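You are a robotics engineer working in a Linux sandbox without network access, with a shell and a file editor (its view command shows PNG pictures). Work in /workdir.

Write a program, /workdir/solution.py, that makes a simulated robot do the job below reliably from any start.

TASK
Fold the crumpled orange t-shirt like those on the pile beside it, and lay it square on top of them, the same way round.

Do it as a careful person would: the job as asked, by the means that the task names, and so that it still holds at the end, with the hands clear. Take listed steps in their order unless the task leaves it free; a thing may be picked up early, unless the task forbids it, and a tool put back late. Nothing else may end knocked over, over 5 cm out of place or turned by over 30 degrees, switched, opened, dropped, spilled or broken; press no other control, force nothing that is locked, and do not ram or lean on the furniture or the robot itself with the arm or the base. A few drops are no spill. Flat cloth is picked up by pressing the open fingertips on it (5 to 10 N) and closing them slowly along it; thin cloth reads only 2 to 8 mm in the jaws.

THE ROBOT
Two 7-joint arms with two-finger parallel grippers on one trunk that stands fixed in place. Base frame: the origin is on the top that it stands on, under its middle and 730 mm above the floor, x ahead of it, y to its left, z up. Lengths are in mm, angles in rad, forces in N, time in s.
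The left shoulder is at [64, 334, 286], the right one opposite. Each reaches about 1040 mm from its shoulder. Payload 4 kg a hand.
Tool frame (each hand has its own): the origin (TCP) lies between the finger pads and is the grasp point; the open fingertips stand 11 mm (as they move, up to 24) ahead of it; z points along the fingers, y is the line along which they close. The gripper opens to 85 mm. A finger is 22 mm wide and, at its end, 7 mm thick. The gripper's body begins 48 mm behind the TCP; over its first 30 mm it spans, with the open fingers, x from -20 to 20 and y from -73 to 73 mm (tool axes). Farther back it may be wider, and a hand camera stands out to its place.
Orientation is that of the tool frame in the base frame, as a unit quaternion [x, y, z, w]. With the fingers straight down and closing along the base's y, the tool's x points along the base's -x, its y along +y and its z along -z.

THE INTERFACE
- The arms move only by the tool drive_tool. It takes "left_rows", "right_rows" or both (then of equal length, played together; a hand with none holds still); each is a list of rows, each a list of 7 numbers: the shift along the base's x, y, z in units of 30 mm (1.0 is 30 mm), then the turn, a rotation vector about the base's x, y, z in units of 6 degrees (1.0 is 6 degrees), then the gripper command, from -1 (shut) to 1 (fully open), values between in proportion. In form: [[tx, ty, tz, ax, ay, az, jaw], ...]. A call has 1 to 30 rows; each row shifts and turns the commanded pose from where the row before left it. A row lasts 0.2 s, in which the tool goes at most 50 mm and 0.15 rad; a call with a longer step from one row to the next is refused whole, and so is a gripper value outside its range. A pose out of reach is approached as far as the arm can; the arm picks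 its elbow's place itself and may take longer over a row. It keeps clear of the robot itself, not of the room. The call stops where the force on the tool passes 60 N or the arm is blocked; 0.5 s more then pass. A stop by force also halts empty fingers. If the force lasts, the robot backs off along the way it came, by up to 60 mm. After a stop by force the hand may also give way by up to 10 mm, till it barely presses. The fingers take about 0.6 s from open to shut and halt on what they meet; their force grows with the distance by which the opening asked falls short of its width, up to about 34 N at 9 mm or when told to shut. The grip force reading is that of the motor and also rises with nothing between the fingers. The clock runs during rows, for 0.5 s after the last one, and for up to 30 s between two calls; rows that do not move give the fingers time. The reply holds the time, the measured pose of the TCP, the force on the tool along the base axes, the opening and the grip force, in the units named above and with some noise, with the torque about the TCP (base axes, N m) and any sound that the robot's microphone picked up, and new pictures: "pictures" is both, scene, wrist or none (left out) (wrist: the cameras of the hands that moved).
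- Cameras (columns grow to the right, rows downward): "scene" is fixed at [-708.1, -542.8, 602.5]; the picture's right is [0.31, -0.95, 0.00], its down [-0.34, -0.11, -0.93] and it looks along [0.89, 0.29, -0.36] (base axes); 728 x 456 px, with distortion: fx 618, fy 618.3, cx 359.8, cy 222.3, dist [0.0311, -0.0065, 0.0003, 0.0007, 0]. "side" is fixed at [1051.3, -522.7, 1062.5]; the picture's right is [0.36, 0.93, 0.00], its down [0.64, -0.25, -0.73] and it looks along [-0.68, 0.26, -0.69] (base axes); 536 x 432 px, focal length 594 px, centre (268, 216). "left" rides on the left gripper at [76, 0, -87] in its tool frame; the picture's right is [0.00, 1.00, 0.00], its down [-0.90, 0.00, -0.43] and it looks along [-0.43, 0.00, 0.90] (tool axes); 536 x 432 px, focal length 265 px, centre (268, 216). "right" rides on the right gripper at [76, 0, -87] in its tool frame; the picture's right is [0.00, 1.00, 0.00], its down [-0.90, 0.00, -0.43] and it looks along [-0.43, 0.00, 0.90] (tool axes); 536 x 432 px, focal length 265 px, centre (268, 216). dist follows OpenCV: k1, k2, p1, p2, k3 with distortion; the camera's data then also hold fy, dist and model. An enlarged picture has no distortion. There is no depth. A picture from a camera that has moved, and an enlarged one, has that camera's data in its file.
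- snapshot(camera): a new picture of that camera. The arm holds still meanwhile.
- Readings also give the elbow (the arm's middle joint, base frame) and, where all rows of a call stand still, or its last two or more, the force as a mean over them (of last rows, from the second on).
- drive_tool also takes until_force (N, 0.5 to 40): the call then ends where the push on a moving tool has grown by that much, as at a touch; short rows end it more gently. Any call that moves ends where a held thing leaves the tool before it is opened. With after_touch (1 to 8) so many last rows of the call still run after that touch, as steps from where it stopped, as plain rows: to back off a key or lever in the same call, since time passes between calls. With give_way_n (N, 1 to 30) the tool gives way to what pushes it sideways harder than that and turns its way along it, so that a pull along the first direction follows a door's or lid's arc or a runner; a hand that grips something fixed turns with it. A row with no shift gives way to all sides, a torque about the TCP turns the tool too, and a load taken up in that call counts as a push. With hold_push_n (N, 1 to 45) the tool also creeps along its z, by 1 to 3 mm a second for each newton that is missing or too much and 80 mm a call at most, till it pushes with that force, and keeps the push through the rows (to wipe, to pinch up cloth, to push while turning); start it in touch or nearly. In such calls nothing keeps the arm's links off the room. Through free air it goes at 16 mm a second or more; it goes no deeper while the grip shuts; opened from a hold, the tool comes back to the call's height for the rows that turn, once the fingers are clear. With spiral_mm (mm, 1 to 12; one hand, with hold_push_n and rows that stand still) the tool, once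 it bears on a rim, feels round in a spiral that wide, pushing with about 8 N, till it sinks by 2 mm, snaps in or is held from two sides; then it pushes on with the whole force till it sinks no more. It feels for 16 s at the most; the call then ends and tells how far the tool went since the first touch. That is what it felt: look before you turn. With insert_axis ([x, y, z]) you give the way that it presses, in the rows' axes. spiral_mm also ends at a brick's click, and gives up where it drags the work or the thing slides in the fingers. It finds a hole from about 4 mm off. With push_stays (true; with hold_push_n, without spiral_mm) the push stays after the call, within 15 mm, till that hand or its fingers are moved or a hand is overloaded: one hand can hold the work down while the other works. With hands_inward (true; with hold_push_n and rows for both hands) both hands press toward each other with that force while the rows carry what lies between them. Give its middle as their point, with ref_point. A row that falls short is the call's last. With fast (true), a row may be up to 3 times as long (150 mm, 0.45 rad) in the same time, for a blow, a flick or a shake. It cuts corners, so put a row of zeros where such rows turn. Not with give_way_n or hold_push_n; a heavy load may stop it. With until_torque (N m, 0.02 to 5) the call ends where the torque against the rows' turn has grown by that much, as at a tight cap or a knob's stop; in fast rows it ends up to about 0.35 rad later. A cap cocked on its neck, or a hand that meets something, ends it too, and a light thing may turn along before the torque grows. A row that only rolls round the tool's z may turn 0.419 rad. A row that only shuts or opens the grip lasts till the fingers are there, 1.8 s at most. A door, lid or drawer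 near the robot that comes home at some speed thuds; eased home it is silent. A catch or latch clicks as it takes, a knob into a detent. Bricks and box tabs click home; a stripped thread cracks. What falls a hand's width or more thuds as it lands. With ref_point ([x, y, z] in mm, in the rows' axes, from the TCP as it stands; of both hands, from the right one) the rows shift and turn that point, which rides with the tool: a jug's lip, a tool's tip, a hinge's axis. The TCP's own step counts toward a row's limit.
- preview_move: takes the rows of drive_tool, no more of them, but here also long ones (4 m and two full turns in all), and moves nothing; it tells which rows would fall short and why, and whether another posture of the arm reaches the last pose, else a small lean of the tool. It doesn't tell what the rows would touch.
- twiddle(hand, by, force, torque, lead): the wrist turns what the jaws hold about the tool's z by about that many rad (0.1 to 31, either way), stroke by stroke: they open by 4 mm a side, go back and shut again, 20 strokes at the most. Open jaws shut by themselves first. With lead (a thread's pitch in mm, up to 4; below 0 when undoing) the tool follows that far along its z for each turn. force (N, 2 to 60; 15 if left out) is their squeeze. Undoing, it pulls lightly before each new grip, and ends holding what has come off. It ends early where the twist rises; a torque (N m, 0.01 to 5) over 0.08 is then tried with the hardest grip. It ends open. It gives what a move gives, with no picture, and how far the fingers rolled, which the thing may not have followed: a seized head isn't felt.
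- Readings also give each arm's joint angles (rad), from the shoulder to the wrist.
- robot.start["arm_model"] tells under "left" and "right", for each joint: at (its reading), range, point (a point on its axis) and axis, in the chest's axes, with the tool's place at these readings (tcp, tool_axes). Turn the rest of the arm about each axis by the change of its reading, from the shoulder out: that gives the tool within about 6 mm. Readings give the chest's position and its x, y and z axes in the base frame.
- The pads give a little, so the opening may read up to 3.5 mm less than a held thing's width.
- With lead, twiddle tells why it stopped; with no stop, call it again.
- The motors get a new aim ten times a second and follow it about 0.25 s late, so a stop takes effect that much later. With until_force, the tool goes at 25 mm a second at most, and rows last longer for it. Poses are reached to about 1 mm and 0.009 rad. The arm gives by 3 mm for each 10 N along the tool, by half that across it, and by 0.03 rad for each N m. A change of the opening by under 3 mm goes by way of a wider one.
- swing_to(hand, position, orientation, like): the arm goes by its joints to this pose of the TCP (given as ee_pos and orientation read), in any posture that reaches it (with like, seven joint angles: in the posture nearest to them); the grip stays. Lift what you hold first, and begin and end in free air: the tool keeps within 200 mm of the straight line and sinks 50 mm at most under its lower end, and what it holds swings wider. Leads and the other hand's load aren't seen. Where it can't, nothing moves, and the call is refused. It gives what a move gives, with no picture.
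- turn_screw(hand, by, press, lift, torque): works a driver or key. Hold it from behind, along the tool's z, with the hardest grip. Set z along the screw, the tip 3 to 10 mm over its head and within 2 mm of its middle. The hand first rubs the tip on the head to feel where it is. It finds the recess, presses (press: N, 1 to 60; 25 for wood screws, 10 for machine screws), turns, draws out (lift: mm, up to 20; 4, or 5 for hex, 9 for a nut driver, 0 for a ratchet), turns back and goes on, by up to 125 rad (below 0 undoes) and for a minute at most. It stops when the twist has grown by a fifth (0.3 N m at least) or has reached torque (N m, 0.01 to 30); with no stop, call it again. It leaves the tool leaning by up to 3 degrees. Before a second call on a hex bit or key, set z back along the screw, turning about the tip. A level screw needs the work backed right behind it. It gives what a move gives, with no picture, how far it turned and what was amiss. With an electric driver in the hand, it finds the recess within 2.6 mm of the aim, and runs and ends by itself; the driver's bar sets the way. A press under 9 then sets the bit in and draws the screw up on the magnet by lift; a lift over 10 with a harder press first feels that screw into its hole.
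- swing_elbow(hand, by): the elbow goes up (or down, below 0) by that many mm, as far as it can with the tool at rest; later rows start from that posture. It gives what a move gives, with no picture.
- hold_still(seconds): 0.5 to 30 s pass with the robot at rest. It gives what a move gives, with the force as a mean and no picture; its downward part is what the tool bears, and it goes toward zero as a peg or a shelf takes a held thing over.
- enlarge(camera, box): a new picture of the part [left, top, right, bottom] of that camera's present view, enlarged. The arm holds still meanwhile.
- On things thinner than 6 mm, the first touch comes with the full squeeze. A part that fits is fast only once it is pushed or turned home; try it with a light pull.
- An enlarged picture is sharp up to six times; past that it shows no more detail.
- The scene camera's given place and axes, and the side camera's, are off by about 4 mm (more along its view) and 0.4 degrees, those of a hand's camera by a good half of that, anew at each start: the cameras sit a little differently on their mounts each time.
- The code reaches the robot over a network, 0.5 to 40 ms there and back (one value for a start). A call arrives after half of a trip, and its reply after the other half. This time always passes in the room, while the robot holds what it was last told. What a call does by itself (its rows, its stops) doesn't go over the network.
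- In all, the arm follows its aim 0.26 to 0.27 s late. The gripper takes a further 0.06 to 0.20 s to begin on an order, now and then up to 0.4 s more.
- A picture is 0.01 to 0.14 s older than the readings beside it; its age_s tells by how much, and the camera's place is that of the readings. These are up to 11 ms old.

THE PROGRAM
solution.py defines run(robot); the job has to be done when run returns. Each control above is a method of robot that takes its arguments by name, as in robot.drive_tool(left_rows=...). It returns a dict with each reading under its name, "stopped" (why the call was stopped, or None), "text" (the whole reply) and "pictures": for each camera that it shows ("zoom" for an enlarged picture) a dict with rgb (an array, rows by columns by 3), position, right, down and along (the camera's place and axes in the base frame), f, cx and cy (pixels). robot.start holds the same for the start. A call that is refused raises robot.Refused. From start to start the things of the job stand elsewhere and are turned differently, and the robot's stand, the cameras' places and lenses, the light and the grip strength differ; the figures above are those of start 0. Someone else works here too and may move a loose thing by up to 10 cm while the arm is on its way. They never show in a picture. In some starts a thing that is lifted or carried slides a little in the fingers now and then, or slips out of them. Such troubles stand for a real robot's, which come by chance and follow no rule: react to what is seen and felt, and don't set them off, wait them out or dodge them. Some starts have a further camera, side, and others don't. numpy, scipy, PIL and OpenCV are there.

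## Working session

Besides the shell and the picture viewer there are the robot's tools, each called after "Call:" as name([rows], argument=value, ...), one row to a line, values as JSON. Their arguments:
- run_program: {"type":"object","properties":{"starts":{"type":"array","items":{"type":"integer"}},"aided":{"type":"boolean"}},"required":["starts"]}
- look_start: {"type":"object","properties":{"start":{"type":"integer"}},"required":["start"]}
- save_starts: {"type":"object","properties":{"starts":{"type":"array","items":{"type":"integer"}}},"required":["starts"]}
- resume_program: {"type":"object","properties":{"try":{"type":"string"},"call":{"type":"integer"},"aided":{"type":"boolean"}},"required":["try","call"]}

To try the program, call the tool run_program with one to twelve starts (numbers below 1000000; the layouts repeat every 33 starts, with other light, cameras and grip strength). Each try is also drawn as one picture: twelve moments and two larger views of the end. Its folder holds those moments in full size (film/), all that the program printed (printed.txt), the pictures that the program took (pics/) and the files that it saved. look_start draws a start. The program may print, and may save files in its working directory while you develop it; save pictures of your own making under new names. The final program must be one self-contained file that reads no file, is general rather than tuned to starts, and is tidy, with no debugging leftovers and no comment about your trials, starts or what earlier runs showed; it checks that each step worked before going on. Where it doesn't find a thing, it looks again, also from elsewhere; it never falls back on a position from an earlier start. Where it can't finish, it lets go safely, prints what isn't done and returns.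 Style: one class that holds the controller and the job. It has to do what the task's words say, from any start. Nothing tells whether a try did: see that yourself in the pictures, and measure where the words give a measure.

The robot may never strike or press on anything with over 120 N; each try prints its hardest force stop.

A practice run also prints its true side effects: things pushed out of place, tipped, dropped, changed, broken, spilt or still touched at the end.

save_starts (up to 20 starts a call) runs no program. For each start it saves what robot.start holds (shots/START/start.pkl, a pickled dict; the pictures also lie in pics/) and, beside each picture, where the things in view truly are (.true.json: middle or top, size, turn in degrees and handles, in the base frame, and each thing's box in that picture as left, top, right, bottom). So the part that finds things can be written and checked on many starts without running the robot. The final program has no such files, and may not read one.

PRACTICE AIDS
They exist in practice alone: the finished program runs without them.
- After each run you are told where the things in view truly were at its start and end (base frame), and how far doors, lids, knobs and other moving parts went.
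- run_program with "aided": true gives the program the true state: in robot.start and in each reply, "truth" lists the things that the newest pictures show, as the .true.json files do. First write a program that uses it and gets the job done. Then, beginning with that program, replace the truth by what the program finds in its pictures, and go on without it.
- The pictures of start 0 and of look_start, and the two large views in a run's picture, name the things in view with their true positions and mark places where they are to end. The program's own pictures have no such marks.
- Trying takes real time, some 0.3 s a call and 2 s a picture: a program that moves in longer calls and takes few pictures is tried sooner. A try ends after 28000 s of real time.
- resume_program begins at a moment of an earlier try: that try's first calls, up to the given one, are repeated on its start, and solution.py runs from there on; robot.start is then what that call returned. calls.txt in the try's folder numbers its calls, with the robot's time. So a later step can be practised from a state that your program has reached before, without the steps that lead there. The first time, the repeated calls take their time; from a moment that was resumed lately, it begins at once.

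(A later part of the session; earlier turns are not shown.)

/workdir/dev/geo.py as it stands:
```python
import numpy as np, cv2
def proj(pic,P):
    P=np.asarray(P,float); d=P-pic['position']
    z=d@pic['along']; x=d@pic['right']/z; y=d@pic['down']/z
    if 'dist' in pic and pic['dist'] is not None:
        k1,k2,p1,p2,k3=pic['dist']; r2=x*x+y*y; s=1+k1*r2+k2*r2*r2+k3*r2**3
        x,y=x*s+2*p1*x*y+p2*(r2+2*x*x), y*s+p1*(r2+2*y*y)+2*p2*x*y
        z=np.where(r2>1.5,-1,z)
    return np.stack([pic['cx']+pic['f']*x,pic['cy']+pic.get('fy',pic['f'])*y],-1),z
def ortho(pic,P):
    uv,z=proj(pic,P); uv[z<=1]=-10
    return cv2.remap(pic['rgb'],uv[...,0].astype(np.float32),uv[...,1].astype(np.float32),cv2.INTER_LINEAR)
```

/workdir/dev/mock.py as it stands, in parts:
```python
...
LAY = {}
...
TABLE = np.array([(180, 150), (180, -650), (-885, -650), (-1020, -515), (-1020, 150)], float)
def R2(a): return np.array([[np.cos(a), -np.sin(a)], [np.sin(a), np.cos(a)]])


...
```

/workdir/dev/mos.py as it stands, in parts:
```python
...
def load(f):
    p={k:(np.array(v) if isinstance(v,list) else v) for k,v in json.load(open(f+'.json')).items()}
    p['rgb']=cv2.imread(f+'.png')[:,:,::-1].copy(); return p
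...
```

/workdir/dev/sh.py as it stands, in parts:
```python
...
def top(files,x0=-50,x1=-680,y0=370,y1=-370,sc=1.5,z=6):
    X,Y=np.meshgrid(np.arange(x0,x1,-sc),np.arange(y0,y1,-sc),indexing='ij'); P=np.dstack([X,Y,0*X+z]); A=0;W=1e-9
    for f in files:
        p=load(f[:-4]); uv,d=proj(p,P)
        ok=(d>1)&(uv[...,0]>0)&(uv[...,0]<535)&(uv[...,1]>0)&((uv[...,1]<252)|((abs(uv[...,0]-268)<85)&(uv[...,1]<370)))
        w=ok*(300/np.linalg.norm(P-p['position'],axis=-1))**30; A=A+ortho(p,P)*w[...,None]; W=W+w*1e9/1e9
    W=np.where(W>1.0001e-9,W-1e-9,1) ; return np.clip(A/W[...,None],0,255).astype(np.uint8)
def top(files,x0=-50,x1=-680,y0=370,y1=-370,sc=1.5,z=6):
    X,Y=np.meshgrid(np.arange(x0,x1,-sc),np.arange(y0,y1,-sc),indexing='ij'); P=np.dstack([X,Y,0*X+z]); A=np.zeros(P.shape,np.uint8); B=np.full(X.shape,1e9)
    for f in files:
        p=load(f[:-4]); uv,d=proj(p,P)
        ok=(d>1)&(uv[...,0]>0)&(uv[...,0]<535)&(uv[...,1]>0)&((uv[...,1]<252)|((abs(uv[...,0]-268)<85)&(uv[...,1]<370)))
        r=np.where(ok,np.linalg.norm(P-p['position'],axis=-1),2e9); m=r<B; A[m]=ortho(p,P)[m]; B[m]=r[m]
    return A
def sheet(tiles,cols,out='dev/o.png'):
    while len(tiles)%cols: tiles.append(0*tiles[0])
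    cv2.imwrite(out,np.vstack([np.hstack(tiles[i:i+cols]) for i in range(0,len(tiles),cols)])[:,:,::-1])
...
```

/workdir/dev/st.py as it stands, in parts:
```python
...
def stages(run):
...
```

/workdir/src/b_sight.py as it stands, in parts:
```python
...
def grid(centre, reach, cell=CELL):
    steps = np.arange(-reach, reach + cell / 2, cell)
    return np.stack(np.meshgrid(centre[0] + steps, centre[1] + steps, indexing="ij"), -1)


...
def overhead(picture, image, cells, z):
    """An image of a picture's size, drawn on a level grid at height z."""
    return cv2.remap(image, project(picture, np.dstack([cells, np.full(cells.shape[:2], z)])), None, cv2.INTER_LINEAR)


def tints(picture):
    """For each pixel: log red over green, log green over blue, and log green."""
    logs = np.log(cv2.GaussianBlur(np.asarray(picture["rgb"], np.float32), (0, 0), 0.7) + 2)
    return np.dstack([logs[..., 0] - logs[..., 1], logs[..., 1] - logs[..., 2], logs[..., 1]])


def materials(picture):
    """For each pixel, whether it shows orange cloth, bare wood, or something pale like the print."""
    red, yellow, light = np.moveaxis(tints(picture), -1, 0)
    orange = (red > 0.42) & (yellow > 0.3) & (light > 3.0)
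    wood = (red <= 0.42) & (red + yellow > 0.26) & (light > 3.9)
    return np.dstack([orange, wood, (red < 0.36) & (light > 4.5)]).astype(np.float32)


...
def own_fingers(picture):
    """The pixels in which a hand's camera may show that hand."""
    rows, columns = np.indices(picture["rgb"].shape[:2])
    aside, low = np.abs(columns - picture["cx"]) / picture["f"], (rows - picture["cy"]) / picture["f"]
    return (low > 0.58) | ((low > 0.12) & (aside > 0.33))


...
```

View /workdir/dev/o.png

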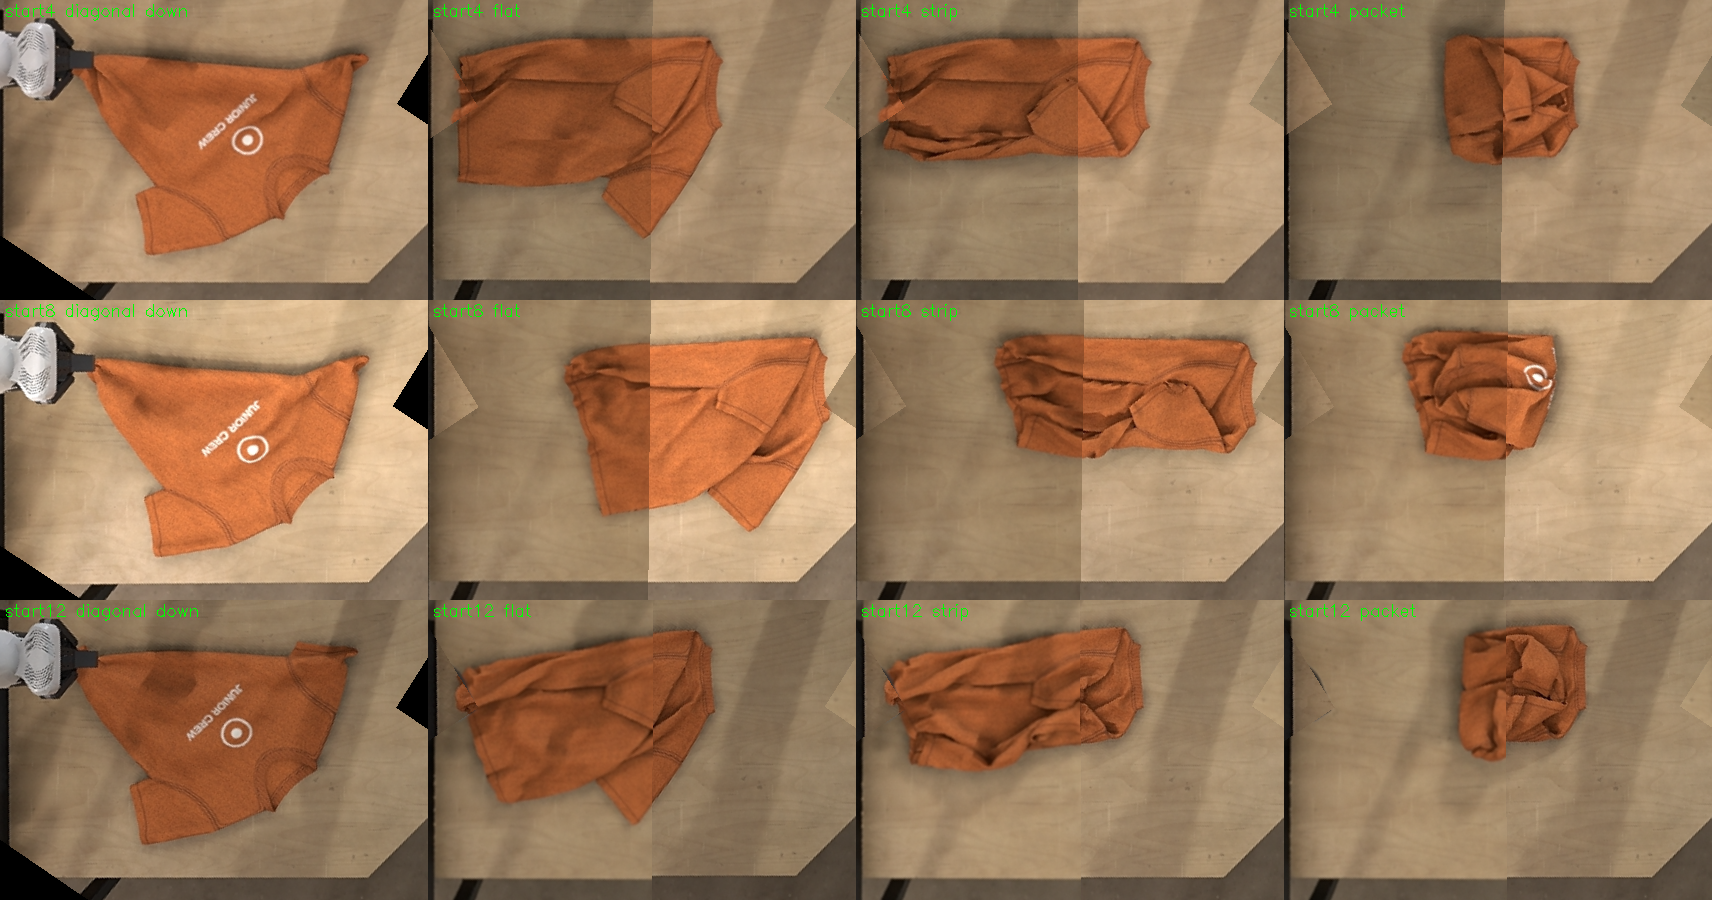

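View /workdir/runs/010_start4/film.png

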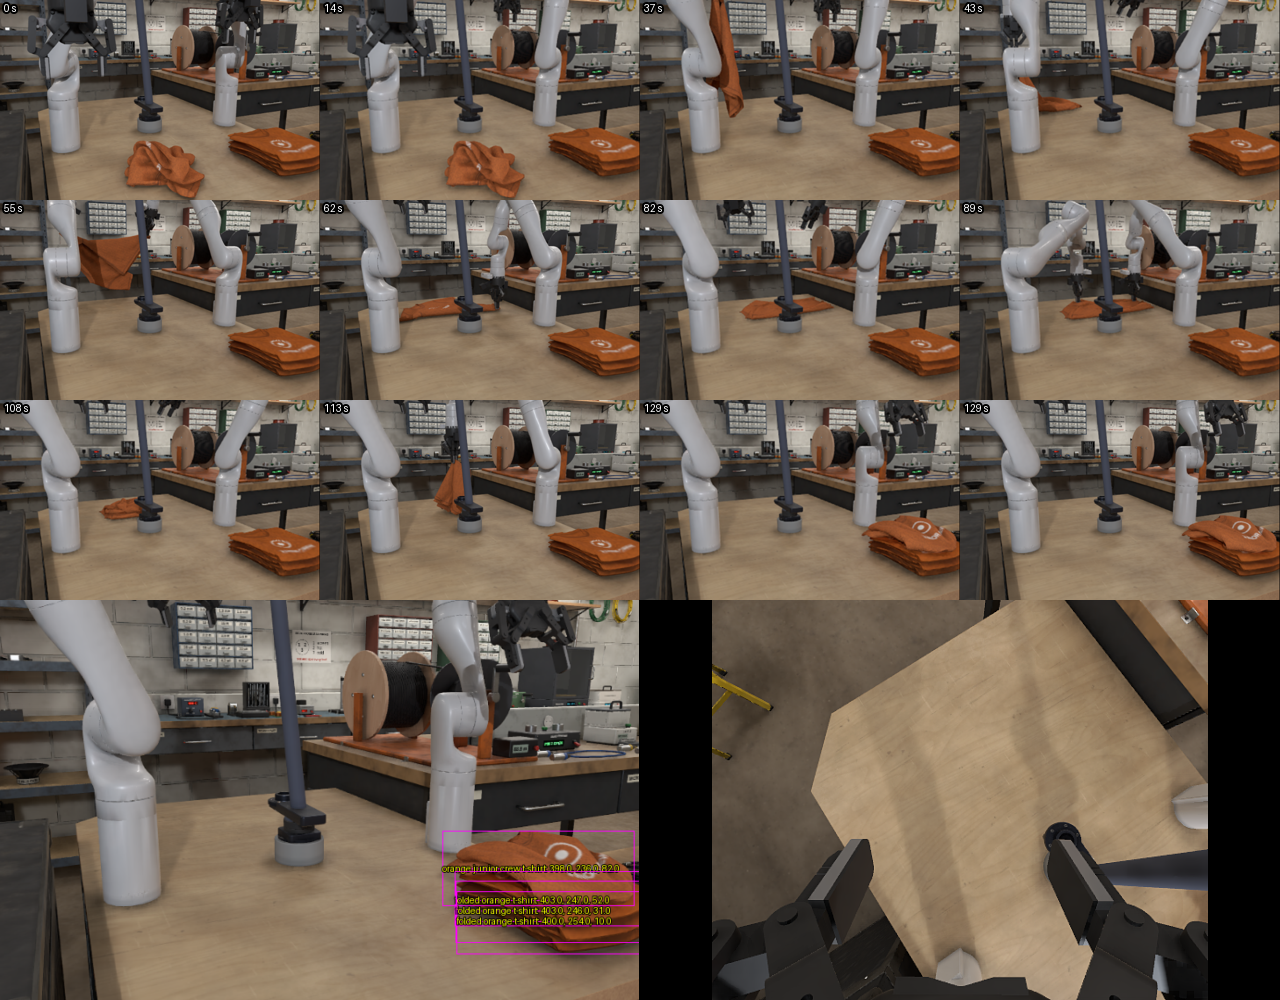

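```bash
cd /workdir && cat > dev/tr.py <<'E'
import sys,glob; sys.path.insert(0,'dev')
import numpy as np,cv2
from sh import top,sheet
from st import stages
tiles=[]
for s in (4,5,8,9,28,31,32,10):
    S=stages(f'runs/010_start{s}'); f,t=S['trail']; b=t['own_corners'][1]
    x0=b[0]+150;y0=b[1]+60
    a=top(f[:1],x0=x0,x1=x0-300,y0=y0,y1=y0-320,sc=.75); cv2.putText(a,f'{s}',(4,16),0,.55,(0,255,0),1)
    for n,p in zip('abcd',t['own_corners']): cv2.putText(a,n,(int((y0-p[1])/.75),int((x0-p[0])/.75)),0,.5,(0,255,255),1)
    tiles.append(a[:400,:426])
sheet(tiles,4)
E
python3 dev/tr.py; cp dev/o.png dev/o1.png
python3 - <<'E'
import cv2,numpy as np,glob
T=[]
for s in (4,8,9,31):
    for k in (1,):
        L=open(f'/workdir/runs/010_start{s}/log.txt').read().split('\n')
        tags=[l[5:].rsplit(' ',1)[0] for l in L if l.startswith('SHOT')]
        i=tags.index('side hold')
        for cam in('scene','side'):
            f=sorted(glob.glob(f'/workdir/runs/010_start{s}/pics/*_{cam}.png'))[1:]
            T.append(cv2.resize(cv2.imread(f[i]),(536,400)) if f else np.zeros((400,536,3),np.uint8))
cv2.imwrite('/workdir/dev/o2.png',np.vstack([np.hstack(T[:4]),np.hstack(T[4:])]))
E
```

```text
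(no output)
```

View /workdir/dev/o1.png

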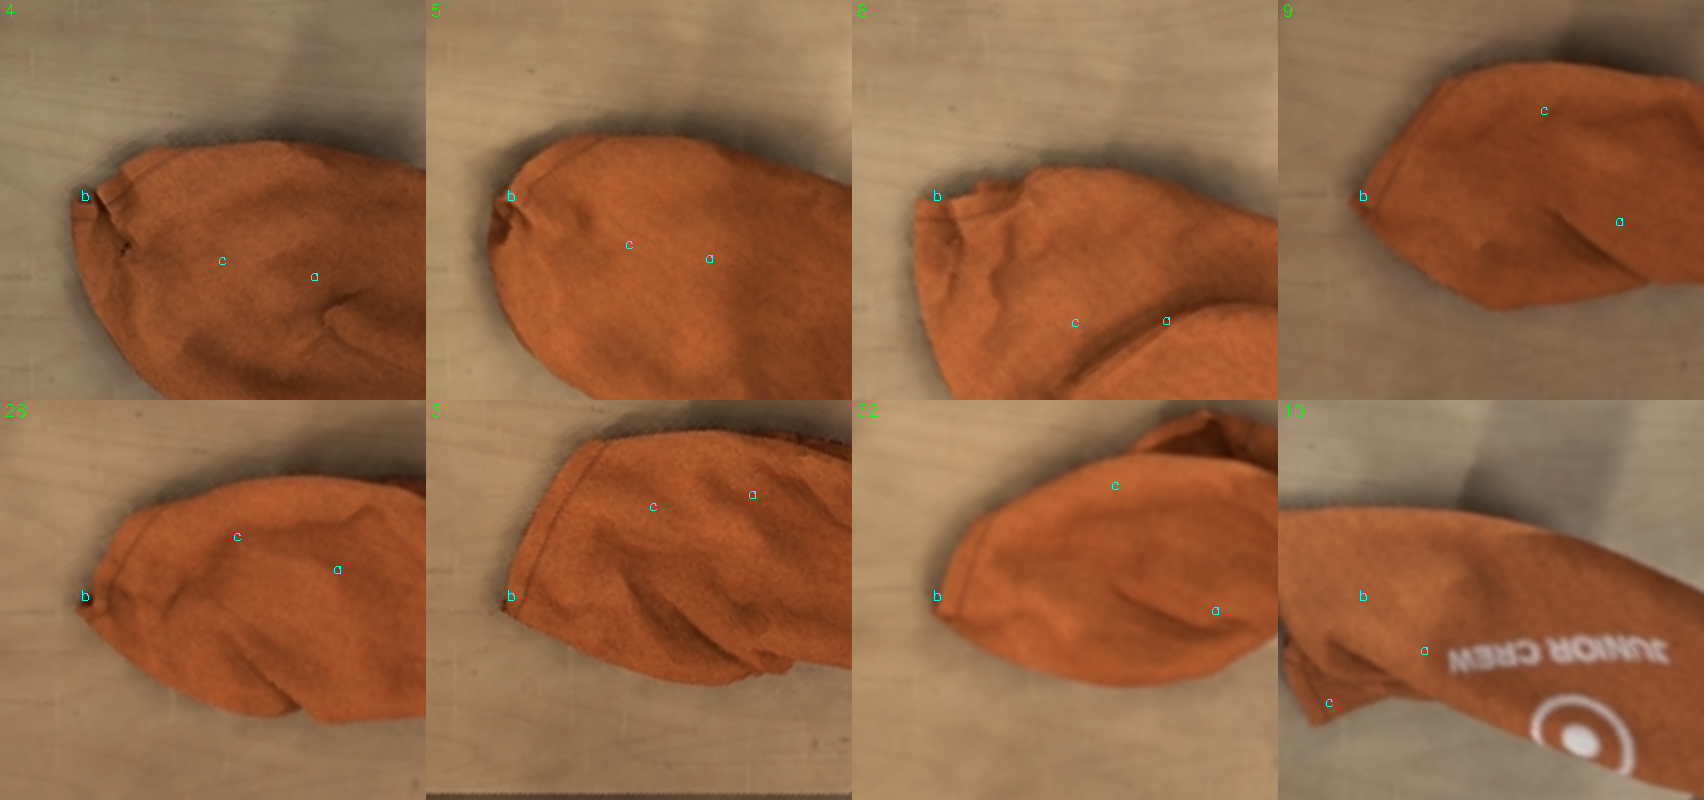

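View /workdir/dev/o2.png

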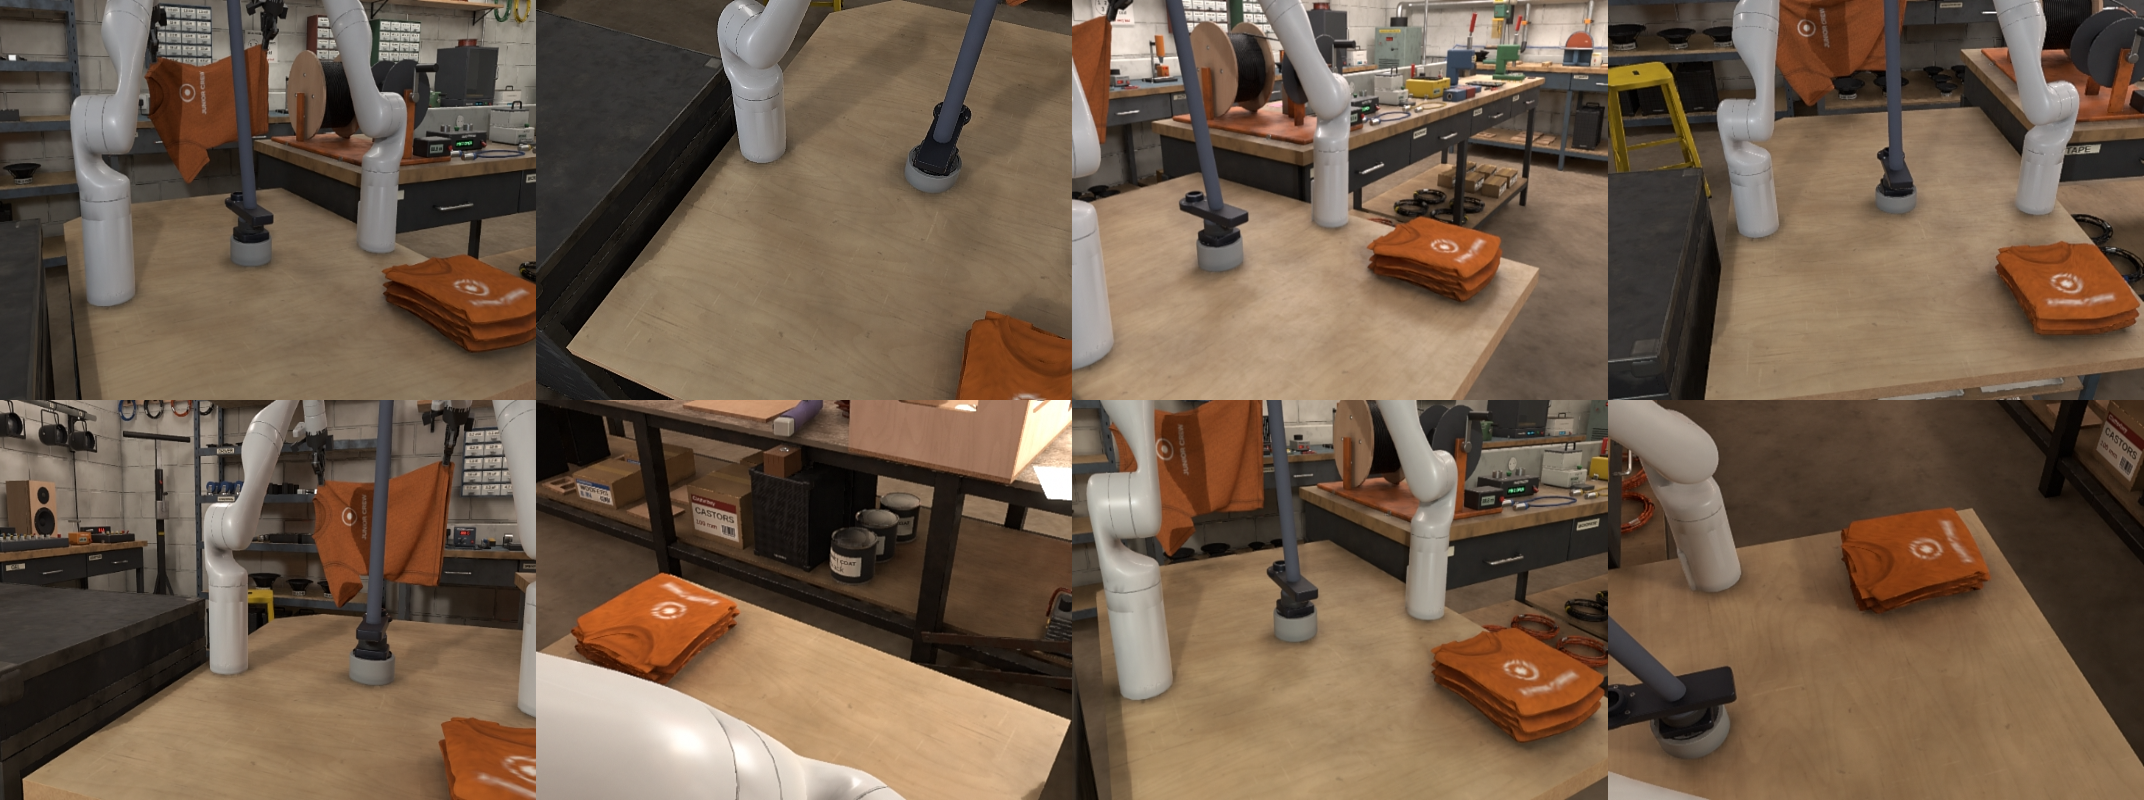

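```bash
cd /workdir && cat dev/mos.py dev/render.py dev/rm.py; ls runs/005_start0/pics | head -80; cat runs/005_start0/solution.py | tail -40; python3 - <<'E'
import pickle
s=pickle.load(open('/workdir/shots/0/start.pkl','rb'))
for j in s['arm_model']['left']['joints'] if 'joints' in s['arm_model']['left'] else s['arm_model']['left'].items(): print(j)
print(s.keys())
E
```

```text
import sys,json,glob,numpy as np,cv2
sys.path.insert(0,'dev')
from geo import *
def load(f):
    p={k:(np.array(v) if isinstance(v,list) else v) for k,v in json.load(open(f+'.json')).items()}
    p['rgb']=cv2.imread(f+'.png')[:,:,::-1].copy(); return p
if __name__=='__main__':
  X,Y=np.meshgrid(np.arange(1100,-1000,-4.),np.arange(1000,-1000,-4.),indexing='ij')
  P=np.dstack([X,Y,0*X]); out=[]
  for s in sys.argv[1:]:
    st=[];W=[]
    for f in sorted(glob.glob(f'runs/005_start{s}/pics/00[5-9]*.png')):
        p=load(f[:-4]); uv,z=proj(p,P)
        ok=(z>1)&(uv[...,0]>0)&(uv[...,0]<535)&(uv[...,1]>0)&((uv[...,1]<250)|((abs(uv[...,0]-268)<85)&(uv[...,1]<330)))
        st.append(np.where(ok[...,None],ortho(p,P),np.nan))
    a=np.nan_to_num(np.nanmedian(st,0)).astype(np.uint8)
    for v in range(-1000,1100,200):
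        cv2.line(a,(0,(1100-v)//4),(500,(1100-v)//4),(0,160,0) if v else (255,0,0),1); cv2.line(a,((1000-v)//4,0),((1000-v)//4,525),(0,160,0) if v else (255,0,0),1)
    for y in (330,-330): cv2.circle(a,((1000-y)//4,(1100-60)//4),12,(0,0,255),2); cv2.circle(a,((1000-y)//4,(1100-60)//4),180,(0,0,255),1)
    cv2.putText(a,s,(5,25),0,1,(255,255,0),2); out.append(a)
  while len(out)%4: out.append(0*out[0])
  cv2.imwrite('dev/o.png',np.vstack([np.hstack(out[i:i+4]) for i in range(0,len(out),4)])[:,:,::-1])
"""Flat-shaded wrist pictures for the mock."""
import numpy as np, cv2
from mock import R2
def render(robot, hand, box=None):
    M = robot.r[hand].as_matrix(); pos = robot.p[hand] + M @ [76, 0, -87]
    right, down, along = M @ [0, 1, 0], M @ [-.903, 0, -.43], M @ [-.43, 0, .903]
    f, cx, cy = 265., 268., 216.
    if box is not None:
        k = 536 / (box[2] - box[0]); f, cx, cy = f * k, (cx - box[0]) * k, (cy - box[1]) * k
    A = np.array([right, down, along])
    def px(P):
        s = (np.asarray(P, float) - pos) @ A.T
        return (np.clip(s[..., :2] / np.maximum(s[..., 2:], 1) * f + [cx, cy], -3000, 3000) * 8).astype(np.int32), s[..., 2]
    v, u = np.mgrid[0:432, 0:536]; ray = along + ((u - cx) / f)[..., None] * right + ((v - cy) / f)[..., None] * down
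    P = pos + ray * (-pos[2] / np.minimum(ray[..., 2], -1e-3))[..., None]; T = robot.table; on = ray[..., 2] < -1e-3
    for a, b in zip(T, np.roll(T, -1, 0)): on &= (b - a)[0] * (P[..., 1] - a[1]) - (b - a)[1] * (P[..., 0] - a[0]) < 0
    im = np.where(on[..., None], np.uint8([170, 142, 108]), np.uint8([88, 77, 64])); im = np.ascontiguousarray(im)
    def poly(Q, col):
        q, d = px(Q)
        if d.min() > 5: cv2.fillConvexPoly(im, cv2.convexHull(q), col, 8, 3)
    W = lambda q, z: np.column_stack([robot.pile + np.array(q, float) @ R2(robot.pile_yaw).T, np.full(len(q), z)])
    c4 = [(122, 107), (122, -107), (-122, -107), (-122, 107)]
    poly(np.vstack([W(c4, 0), W(c4, 58)]), (170, 88, 40)); poly(W(c4, 60), (200, 104, 46))
    ring = np.array([(np.cos(a), np.sin(a)) for a in np.linspace(0, 6.28, 20)])
    for r, col in ((31, (225, 220, 210)), (23, (200, 104, 46)), (11, (225, 220, 210))): poly(W(ring * r + (22, 0), 61), col)
    poly(W([(68, 72), (68, -72), (86, -72), (86, 72)], 61), (225, 205, 190))
    c = robot.c; x = c.x; Tr = c.tri; n = np.cross(x[Tr[:, 1]] - x[Tr[:, 0]], x[Tr[:, 2]] - x[Tr[:, 0]]); front = ((pos - x[Tr[:, 0]]) * n).sum(1) > 0
    q, d = px(x); m = c.uv[Tr].mean(1); white = (np.hypot(m[:, 0], m[:, 1] + 123) < 24) | ((abs(m[:, 0]) < 62) & (abs(m[:, 1] + 173) < 8))
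    for i in np.lexsort((x[Tr, 2].mean(1), c.air[Tr].mean(1))):
        if d[Tr[i]].min() > 5: cv2.fillConvexPoly(im, q[Tr[i]], (225, 220, 210) if white[i] and front[i] else (200, 106, 56) if front[i] else (180, 96, 50), 8, 3)
    S = robot.S; pic = dict(rgb=im, position=pos, right=right, down=down, along=along, f=f, cx=cx, cy=cy)
    o = S.OTHER[hand]; g = S.ShirtFolder.__new__(S.ShirtFolder); g.reply = {o + '_ee_pos': robot.p[o], o + '_orientation': robot.r[o].as_quat()}
    im[S.hidden(pic, S.arm_shape(o, g.measured(o))[0], S.ARM_RADII - 5)] = (150, 148, 146)
    for a, b, r in S.TRUNK: im[S.hidden(pic, S.blend(a, b, np.linspace(0, 1, 25)), [r - 5] * 25)] = (40, 40, 44)
    if box is None: im[S.own_fingers(pic)] = 35
    return pic
import sys,os,time,importlib.util
sys.path.insert(0,'/workdir/dev')
import mock, numpy as np
spec=importlib.util.spec_from_file_location('S','/workdir/solution.py'); S=importlib.util.module_from_spec(spec); spec.loader.exec_module(S)
render=None
if os.environ.get('R'):
    from render import render
for s in map(int,sys.argv[1:]):
    d=f'/tmp/mock/{s}'; os.makedirs(d,exist_ok=True); os.chdir(d); t=time.time()
    r=mock.Robot(s,S,render); S.run(r)
    w={}
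    for e in r.worst:
        k=(e[0],e[2]); w[k]=min(w.get(k,0),e[3]) if e[1]!='table' else 'table'
    print(f'start {s}: t={r.t:.0f} awake={r.awake_t:.0f} calls={r.ncall} wall={time.time()-t:.0f}',w,flush=True)
    if r.frames: r.film(d+'/film.png')
000_left.json
000_left.png
000_right.json
000_right.png
000_scene.json
000_scene.png
000_side.json
000_side.png
005_left.json
005_left.png
005_right.json
005_right.png
006_left.json
006_left.png
006_right.json
006_right.png
007_left.json
007_left.png
007_right.json
007_right.png
008_left.json
008_left.png
008_right.json
008_right.png
                    self.note(f"     {h[0]} {m[:3].round()} {m[3:]} err {(m-self.pose[h])[:3].round(1)} {np.degrees((rotation(m)*rotation(self.pose[h]).inv()).magnitude()):.1f} F{r[h+'_wrist_force']} w{r[h+'_width']} g{r[h+'_grasp_force']} q{np.round(r[h+'_joint angles'],2)}")
            for l in r['text'].split('\n'):
                if not l.startswith(('t:', 'left_', 'right_', 'chest', 'left joints', 'right joints')): self.note('     !', l[:300])
        for t in r.get('truth', []):
            if 'crew' in t['name']:
                self.truth = t; self.note('     TRUTH', {a: b for a, b in t.items() if a not in ('name', 'box')})
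            elif t['centre'][2] > 45: self.true_pile = t
        return r


class Dev(DevMixin, ShirtFolder):
    def go(self):
        for h, sg in (('right', -1), ('left', 1)):
            self.ready_posture(h, self.outlook(h, 0.45 * sg, 300))
        for turn, rad, lean in ((0.45, 300, .6), (-0.6, 230, .6), (-1.6, 150, .25), (-2.75, 230, .5)):
            self.travel({h: self.outlook(h, turn * sg, rad, lean) for h, sg in (('right', -1), ('left', 1))}, 400)
            self.send(pictures='wrist')
        print(self.true_pile)
        c = self.robot.start['left_ee_pos']
        if abs(c[0] - 356.9) < 2:
            P = posed
            for g in [dict(right=P('right', (-470, 40), 640)), dict(right=P('right', (-260, -300), 330, 1.9), left=P('left', (-480, 60), 70, -1.2)),
                      dict(right=P('right', (-600, -270), 400, 1.57), left=P('left', (-600, 270), 400, -1.57)),
                      dict(right=P('right', (-200, -270), 60, 1.57), left=P('left', (-200, 270), 60, -1.57)),
                      dict(right=P('right', (-190, -150), 60, 1.57), left=P('left', (-190, 150), 60, -1.57)),
                      dict(right=P('right', (-250, 40), 60, 3.14), left=self.outlook('left', -2.75)),
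                      dict(right=P('right', (-600, -60), 60, 1.57), left=P('left', (-600, 90), 60, -1.57)),
                      dict(right=P('right', (-420, -200), 530, 3.14), left=P('left', (-180, 120), 530, -3.14)),
                      dict(right=P('right', (-470, 40), 640), left=self.outlook('left', -2.75)),
                      dict(right=P('right', (300, -200), 620)),
                      dict(left=P('left', (400, 250), 330))]:
                try:
                    self.note('goal', g, clearance({**self.pose, **g}))
                    self.travel(g, min(590, *[min(g[h][2], self.pose[h][2]) for h in g])); self.send()
                except Mishap as e:
                    self.note('MISHAP', e)


def run(robot):
    Dev(robot).go()
('at', [0.74019, 0.57945, -0.00768, 0.86813, 0.00419, 1.69402, 2.39546])
('range', [[-3.05433, 3.05433], [-2.19911, 2.19911], [-3.05433, 3.05433], [0.03491, 2.53073], [-3.05433, 3.05433], [-2.04204, 2.04204], [-3.05433, 3.05433]])
('point', [[60.0, 330.0, -128.3], [63.6, 334.0, 0.0], [153.0, 261.0, 176.1], [233.7, 178.6, 352.2], [381.2, 33.5, 377.8], [458.3, -38.0, 390.8], [458.2, -38.1, 223.4]])
('axis', [[0.0, 0.0, -1.0], [0.6744, 0.7383, 0.0], [0.4043, -0.3693, 0.8368], [0.6792, 0.7339, -0.0042], [0.7287, -0.6737, 0.123], [0.6788, 0.7343, 0.0], [0.0001, -0.0001, -1.0]])
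('slides', [False, False, False, False, False, False, False])
('tcp', [458.2, -38.1, 81.3])
('tool_axes', [[-1.0, 0.0, -0.0001], [0.0, 1.0, -0.0001], [0.0001, -0.0001, -1.0]])
dict_keys(['stopped', 'text', 't', 'left_ee_pos', 'left_orientation', 'left_wrist_force', 'left_moment', 'left_width', 'left_grasp_force', 'left_joint angles', 'left_elbow', 'right_ee_pos', 'right_orientation', 'right_wrist_force', 'right_moment', 'right_width', 'right_grasp_force', 'right_joint angles', 'right_elbow', 'chest position', 'chest axes', 'pictures', 'arm_model'])
```

```bash
cd /workdir && cat > dev/t3.py <<'E'
import sys,glob; sys.path.insert(0,'dev')
import numpy as np,cv2
exec(open('src/a_geom.py').read()+open('src/b_sight.py').read())
from mos import load
T=[]
for s in sys.argv[1:]:
    for f in ('005_left','005_right','006_left','006_right'):
        p=load(f'runs/005_start{s}/pics/{f}'); m=materials(p)
        a=p['rgb'].copy(); b=(m*[255,200,0]).astype(np.uint8)
        T.append(cv2.resize(np.hstack([a,b]),(536,216),interpolation=cv2.INTER_AREA))
cv2.imwrite('dev/o.png',np.vstack([np.hstack(T[i:i+4]) for i in range(0,len(T),4)])[:,:,::-1])
E
python3 dev/t3.py 0 1 2 3 7 24
```

```text
(no output)
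```

View /workdir/dev/o.png

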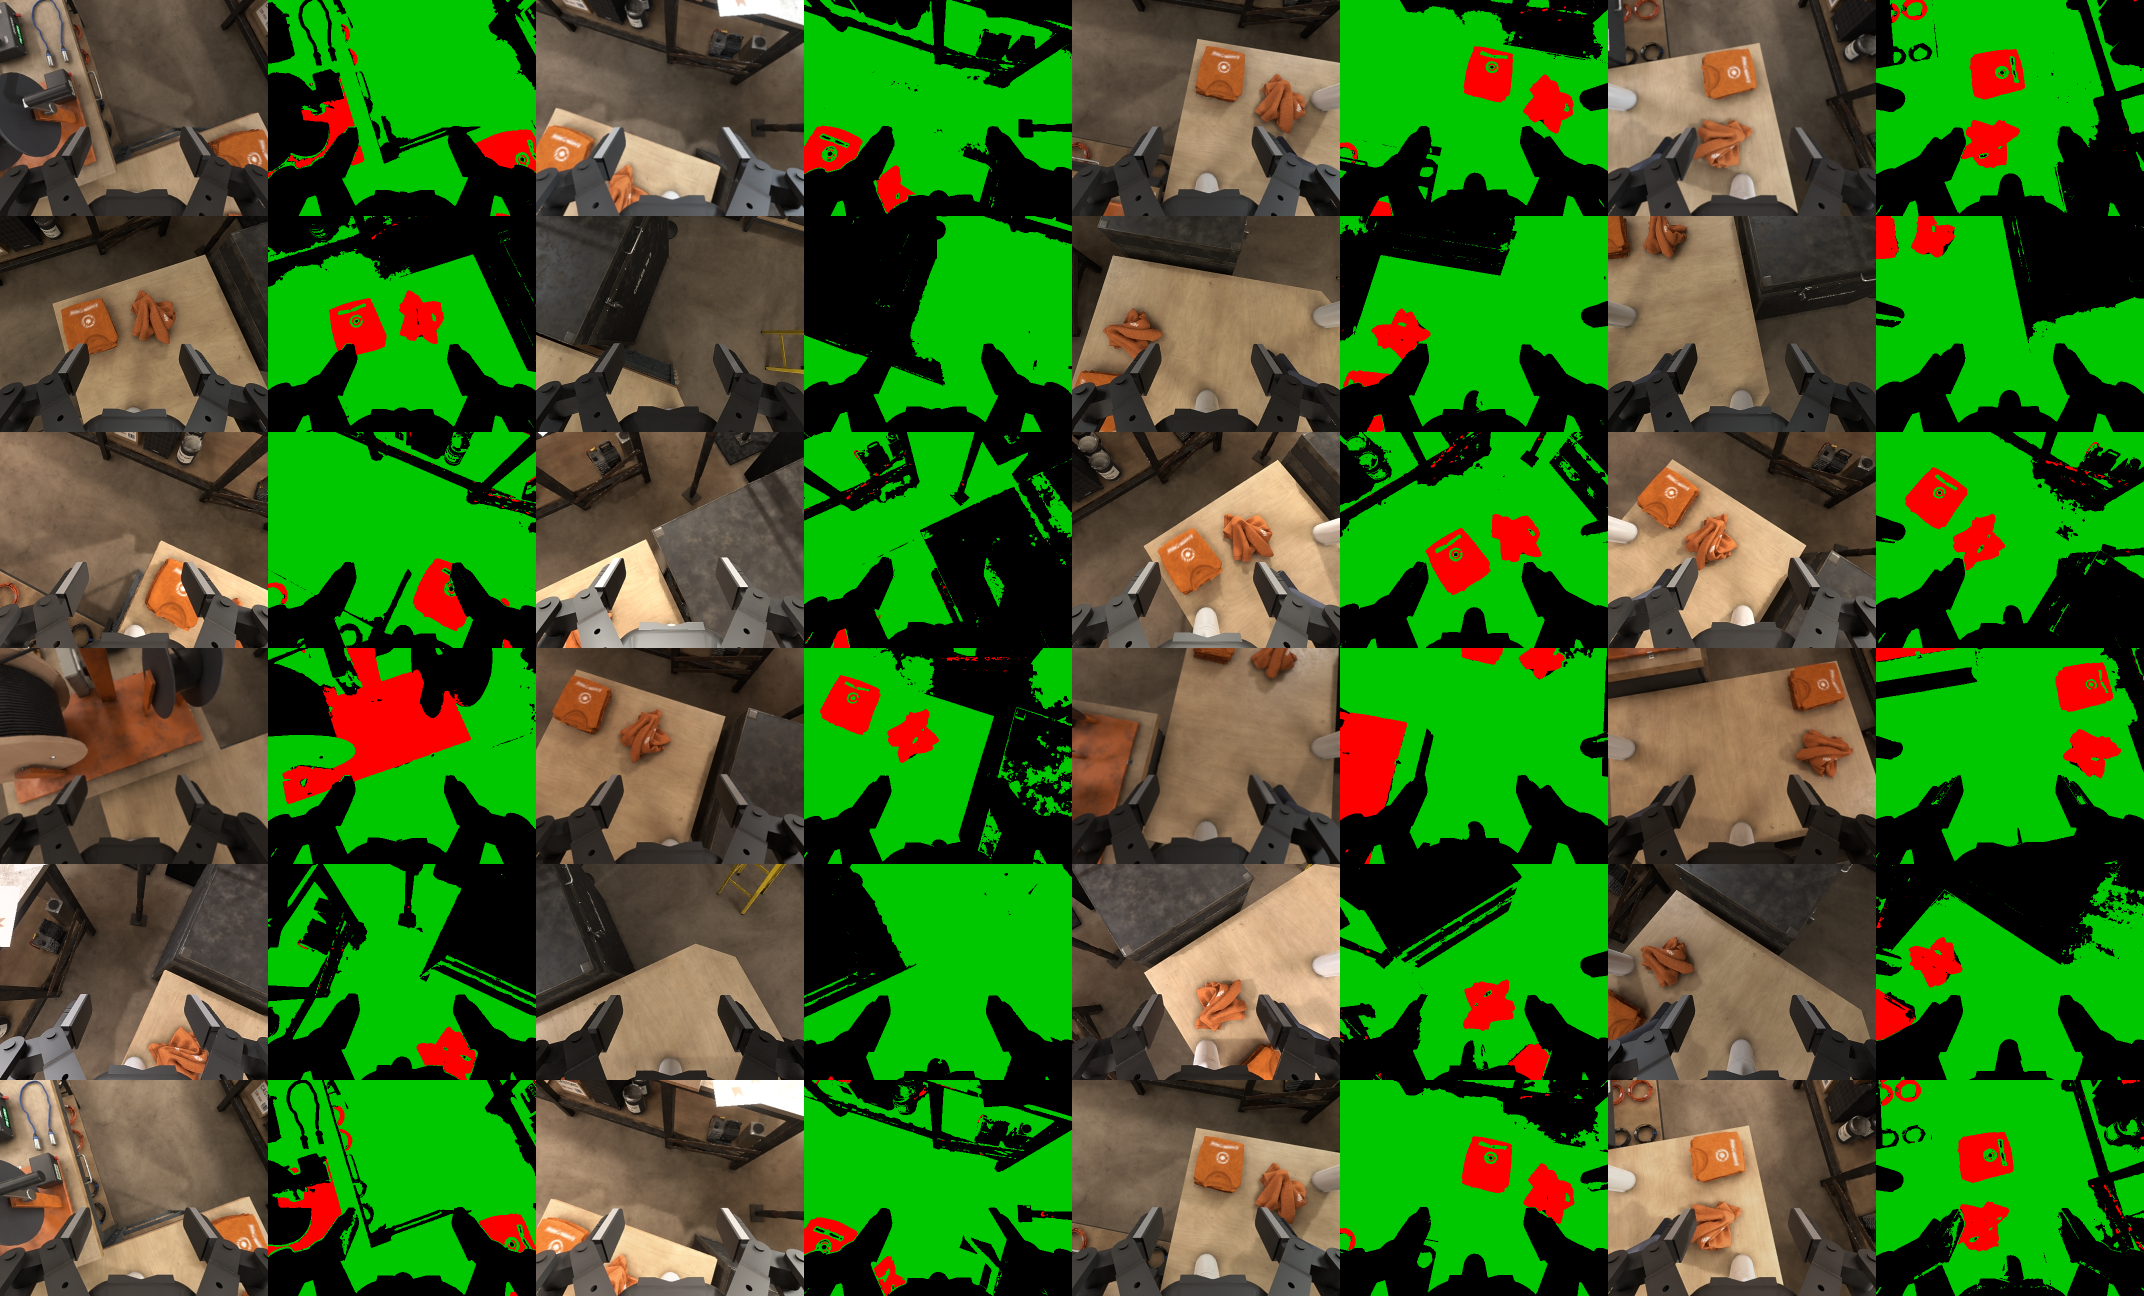

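```bash
cd /workdir && cat > dev/t4.py <<'E'
import sys,glob; sys.path.insert(0,'dev')
import numpy as np,cv2
exec(open('src/a_geom.py').read()+open('src/b_sight.py').read())
from mos import load
from mock import LAY,R2,TABLE
# case top in the table frame, drawn at several heights from two views
T=[]
for s,fs in ((2,('005_right','006_left','006_right')),(7,('005_left','005_right','006_left','006_right'))):
    x,y,a=LAY[s]; a=np.radians(a)
    X,Y=np.meshgrid(np.arange(400,-900,-3.),np.arange(-500,-1300,-3.),indexing='ij'); B=(np.dstack([X,Y])-(x,y))@R2(a)
    row=[]
    for z in (0,40,80,120,160,200):
        ims=[]
        for f in fs:
            p=load(f'runs/005_start{s}/pics/{f}'); g=cv2.GaussianBlur(np.log(p['rgb'][...,1]+2.).astype(np.float32),(0,0),1)
            e=np.hypot(cv2.Sobel(g,-1,1,0),cv2.Sobel(g,-1,0,1))*~own_fingers(p); ims.append(overhead(p,e.astype(np.float32),B,z))
        im=np.clip(np.dstack(ims[:3])*200,0,255).astype(np.uint8); cv2.putText(im,f'{s} z={z}',(4,16),0,.55,(255,255,255),1); cv2.line(im,(50,0),(50,433),(90,90,90),1); row.append(im)
    T.append(np.hstack(row))
cv2.imwrite('dev/o.png',np.vstack(T))
E
python3 dev/t4.py
```

```text
(no output)
```

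View /workdir/dev/o.png

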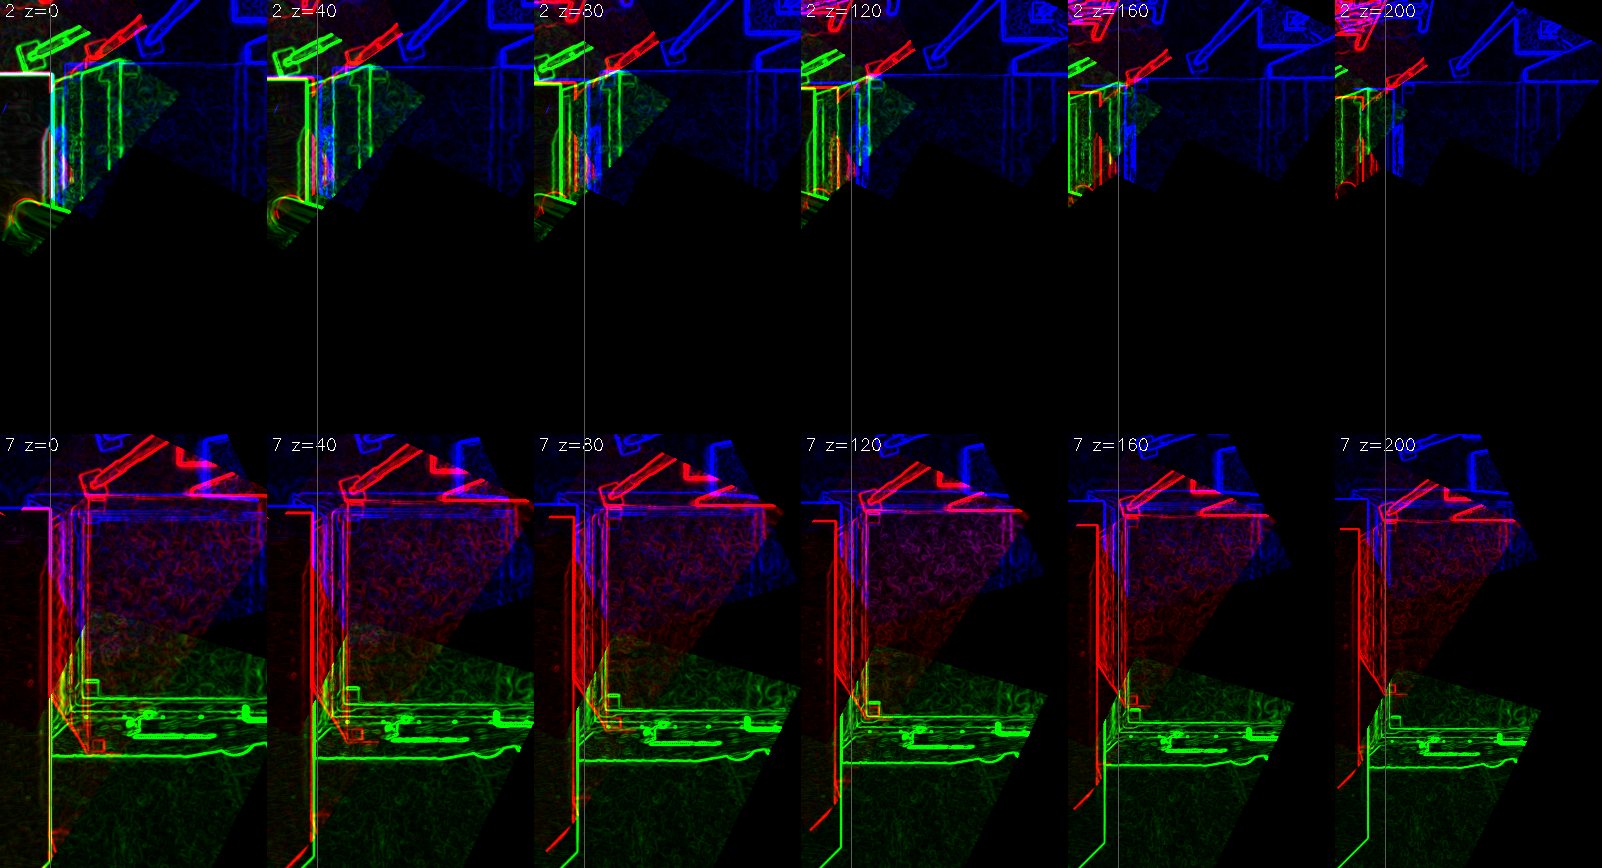

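```bash
cd /workdir && cat > dev/t5.py <<'E'
import sys,glob,re; sys.path.insert(0,'dev')
import numpy as np,cv2
exec(open('src/a_geom.py').read()+open('src/b_sight.py').read())
from mos import load
from mock import LAY,R2,TABLE
def table_top(pictures, cells):
    known = (np.abs(cells[..., 0] - 60) < 70) & (np.abs(cells[..., 1]) < 330)
    for picture in 2 * pictures:
        wood = overhead(picture, picture["materials"][..., 1].copy(), cells, 0) > 0.5
        light = overhead(picture, tints(picture)[..., 2].copy(), cells, 0)
        if (wood & known).sum() > 150:
            even = ndimage.morphological_gradient(light, 3) < GR
            alike = light > np.median(light[wood & known]) - DL
            smooth = ndimage.binary_opening(wood & even & alike, iterations=2)
            known = known | ndimage.binary_dilation(ndimage.binary_propagation(known & smooth, mask=smooth), iterations=2)
    hull = cv2.convexHull(np.argwhere(known)[:, ::-1].astype(np.int32))
    return cv2.fillConvexPoly(np.zeros(known.shape, np.uint8), hull, 1) > 0, known
GR,DL=float(sys.argv[1]),float(sys.argv[2])
T=[]
for s in (0,1,2,3,4,7,11,13,15,17,23,24):
    x,y,a=LAY[s]; a=np.radians(a); P=(TABLE-(x,y))@R2(a)
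    cells=grid((300,0),900,5.); pics=[]
    for f in ('006_left','006_right','005_left','005_right'):
        p=load(f'runs/005_start{s}/pics/{f}'); p['materials']=materials(p)*~own_fingers(p)[...,None]; pics.append(p)
    top,known=table_top(pics,cells)
    true=cv2.fillConvexPoly(np.zeros(top.shape,np.uint8),np.round((P-cells[0,0])[:,::-1]/5).astype(np.int32),1)>0
    out=ndimage.distance_transform_edt(~true)[top].max()*5
    im=np.dstack([known*255,top*160,true*200]).astype(np.uint8)[::-1,::-1].copy(); cv2.putText(im,f'{s} out {out:.0f}',(4,16),0,.55,(255,255,255),1); T.append(im)
cv2.imwrite('dev/o.png',np.vstack([np.hstack(T[i:i+4]) for i in range(0,len(T),4)]))
E
python3 dev/t5.py .16 .45
```

```text
(no output)
```

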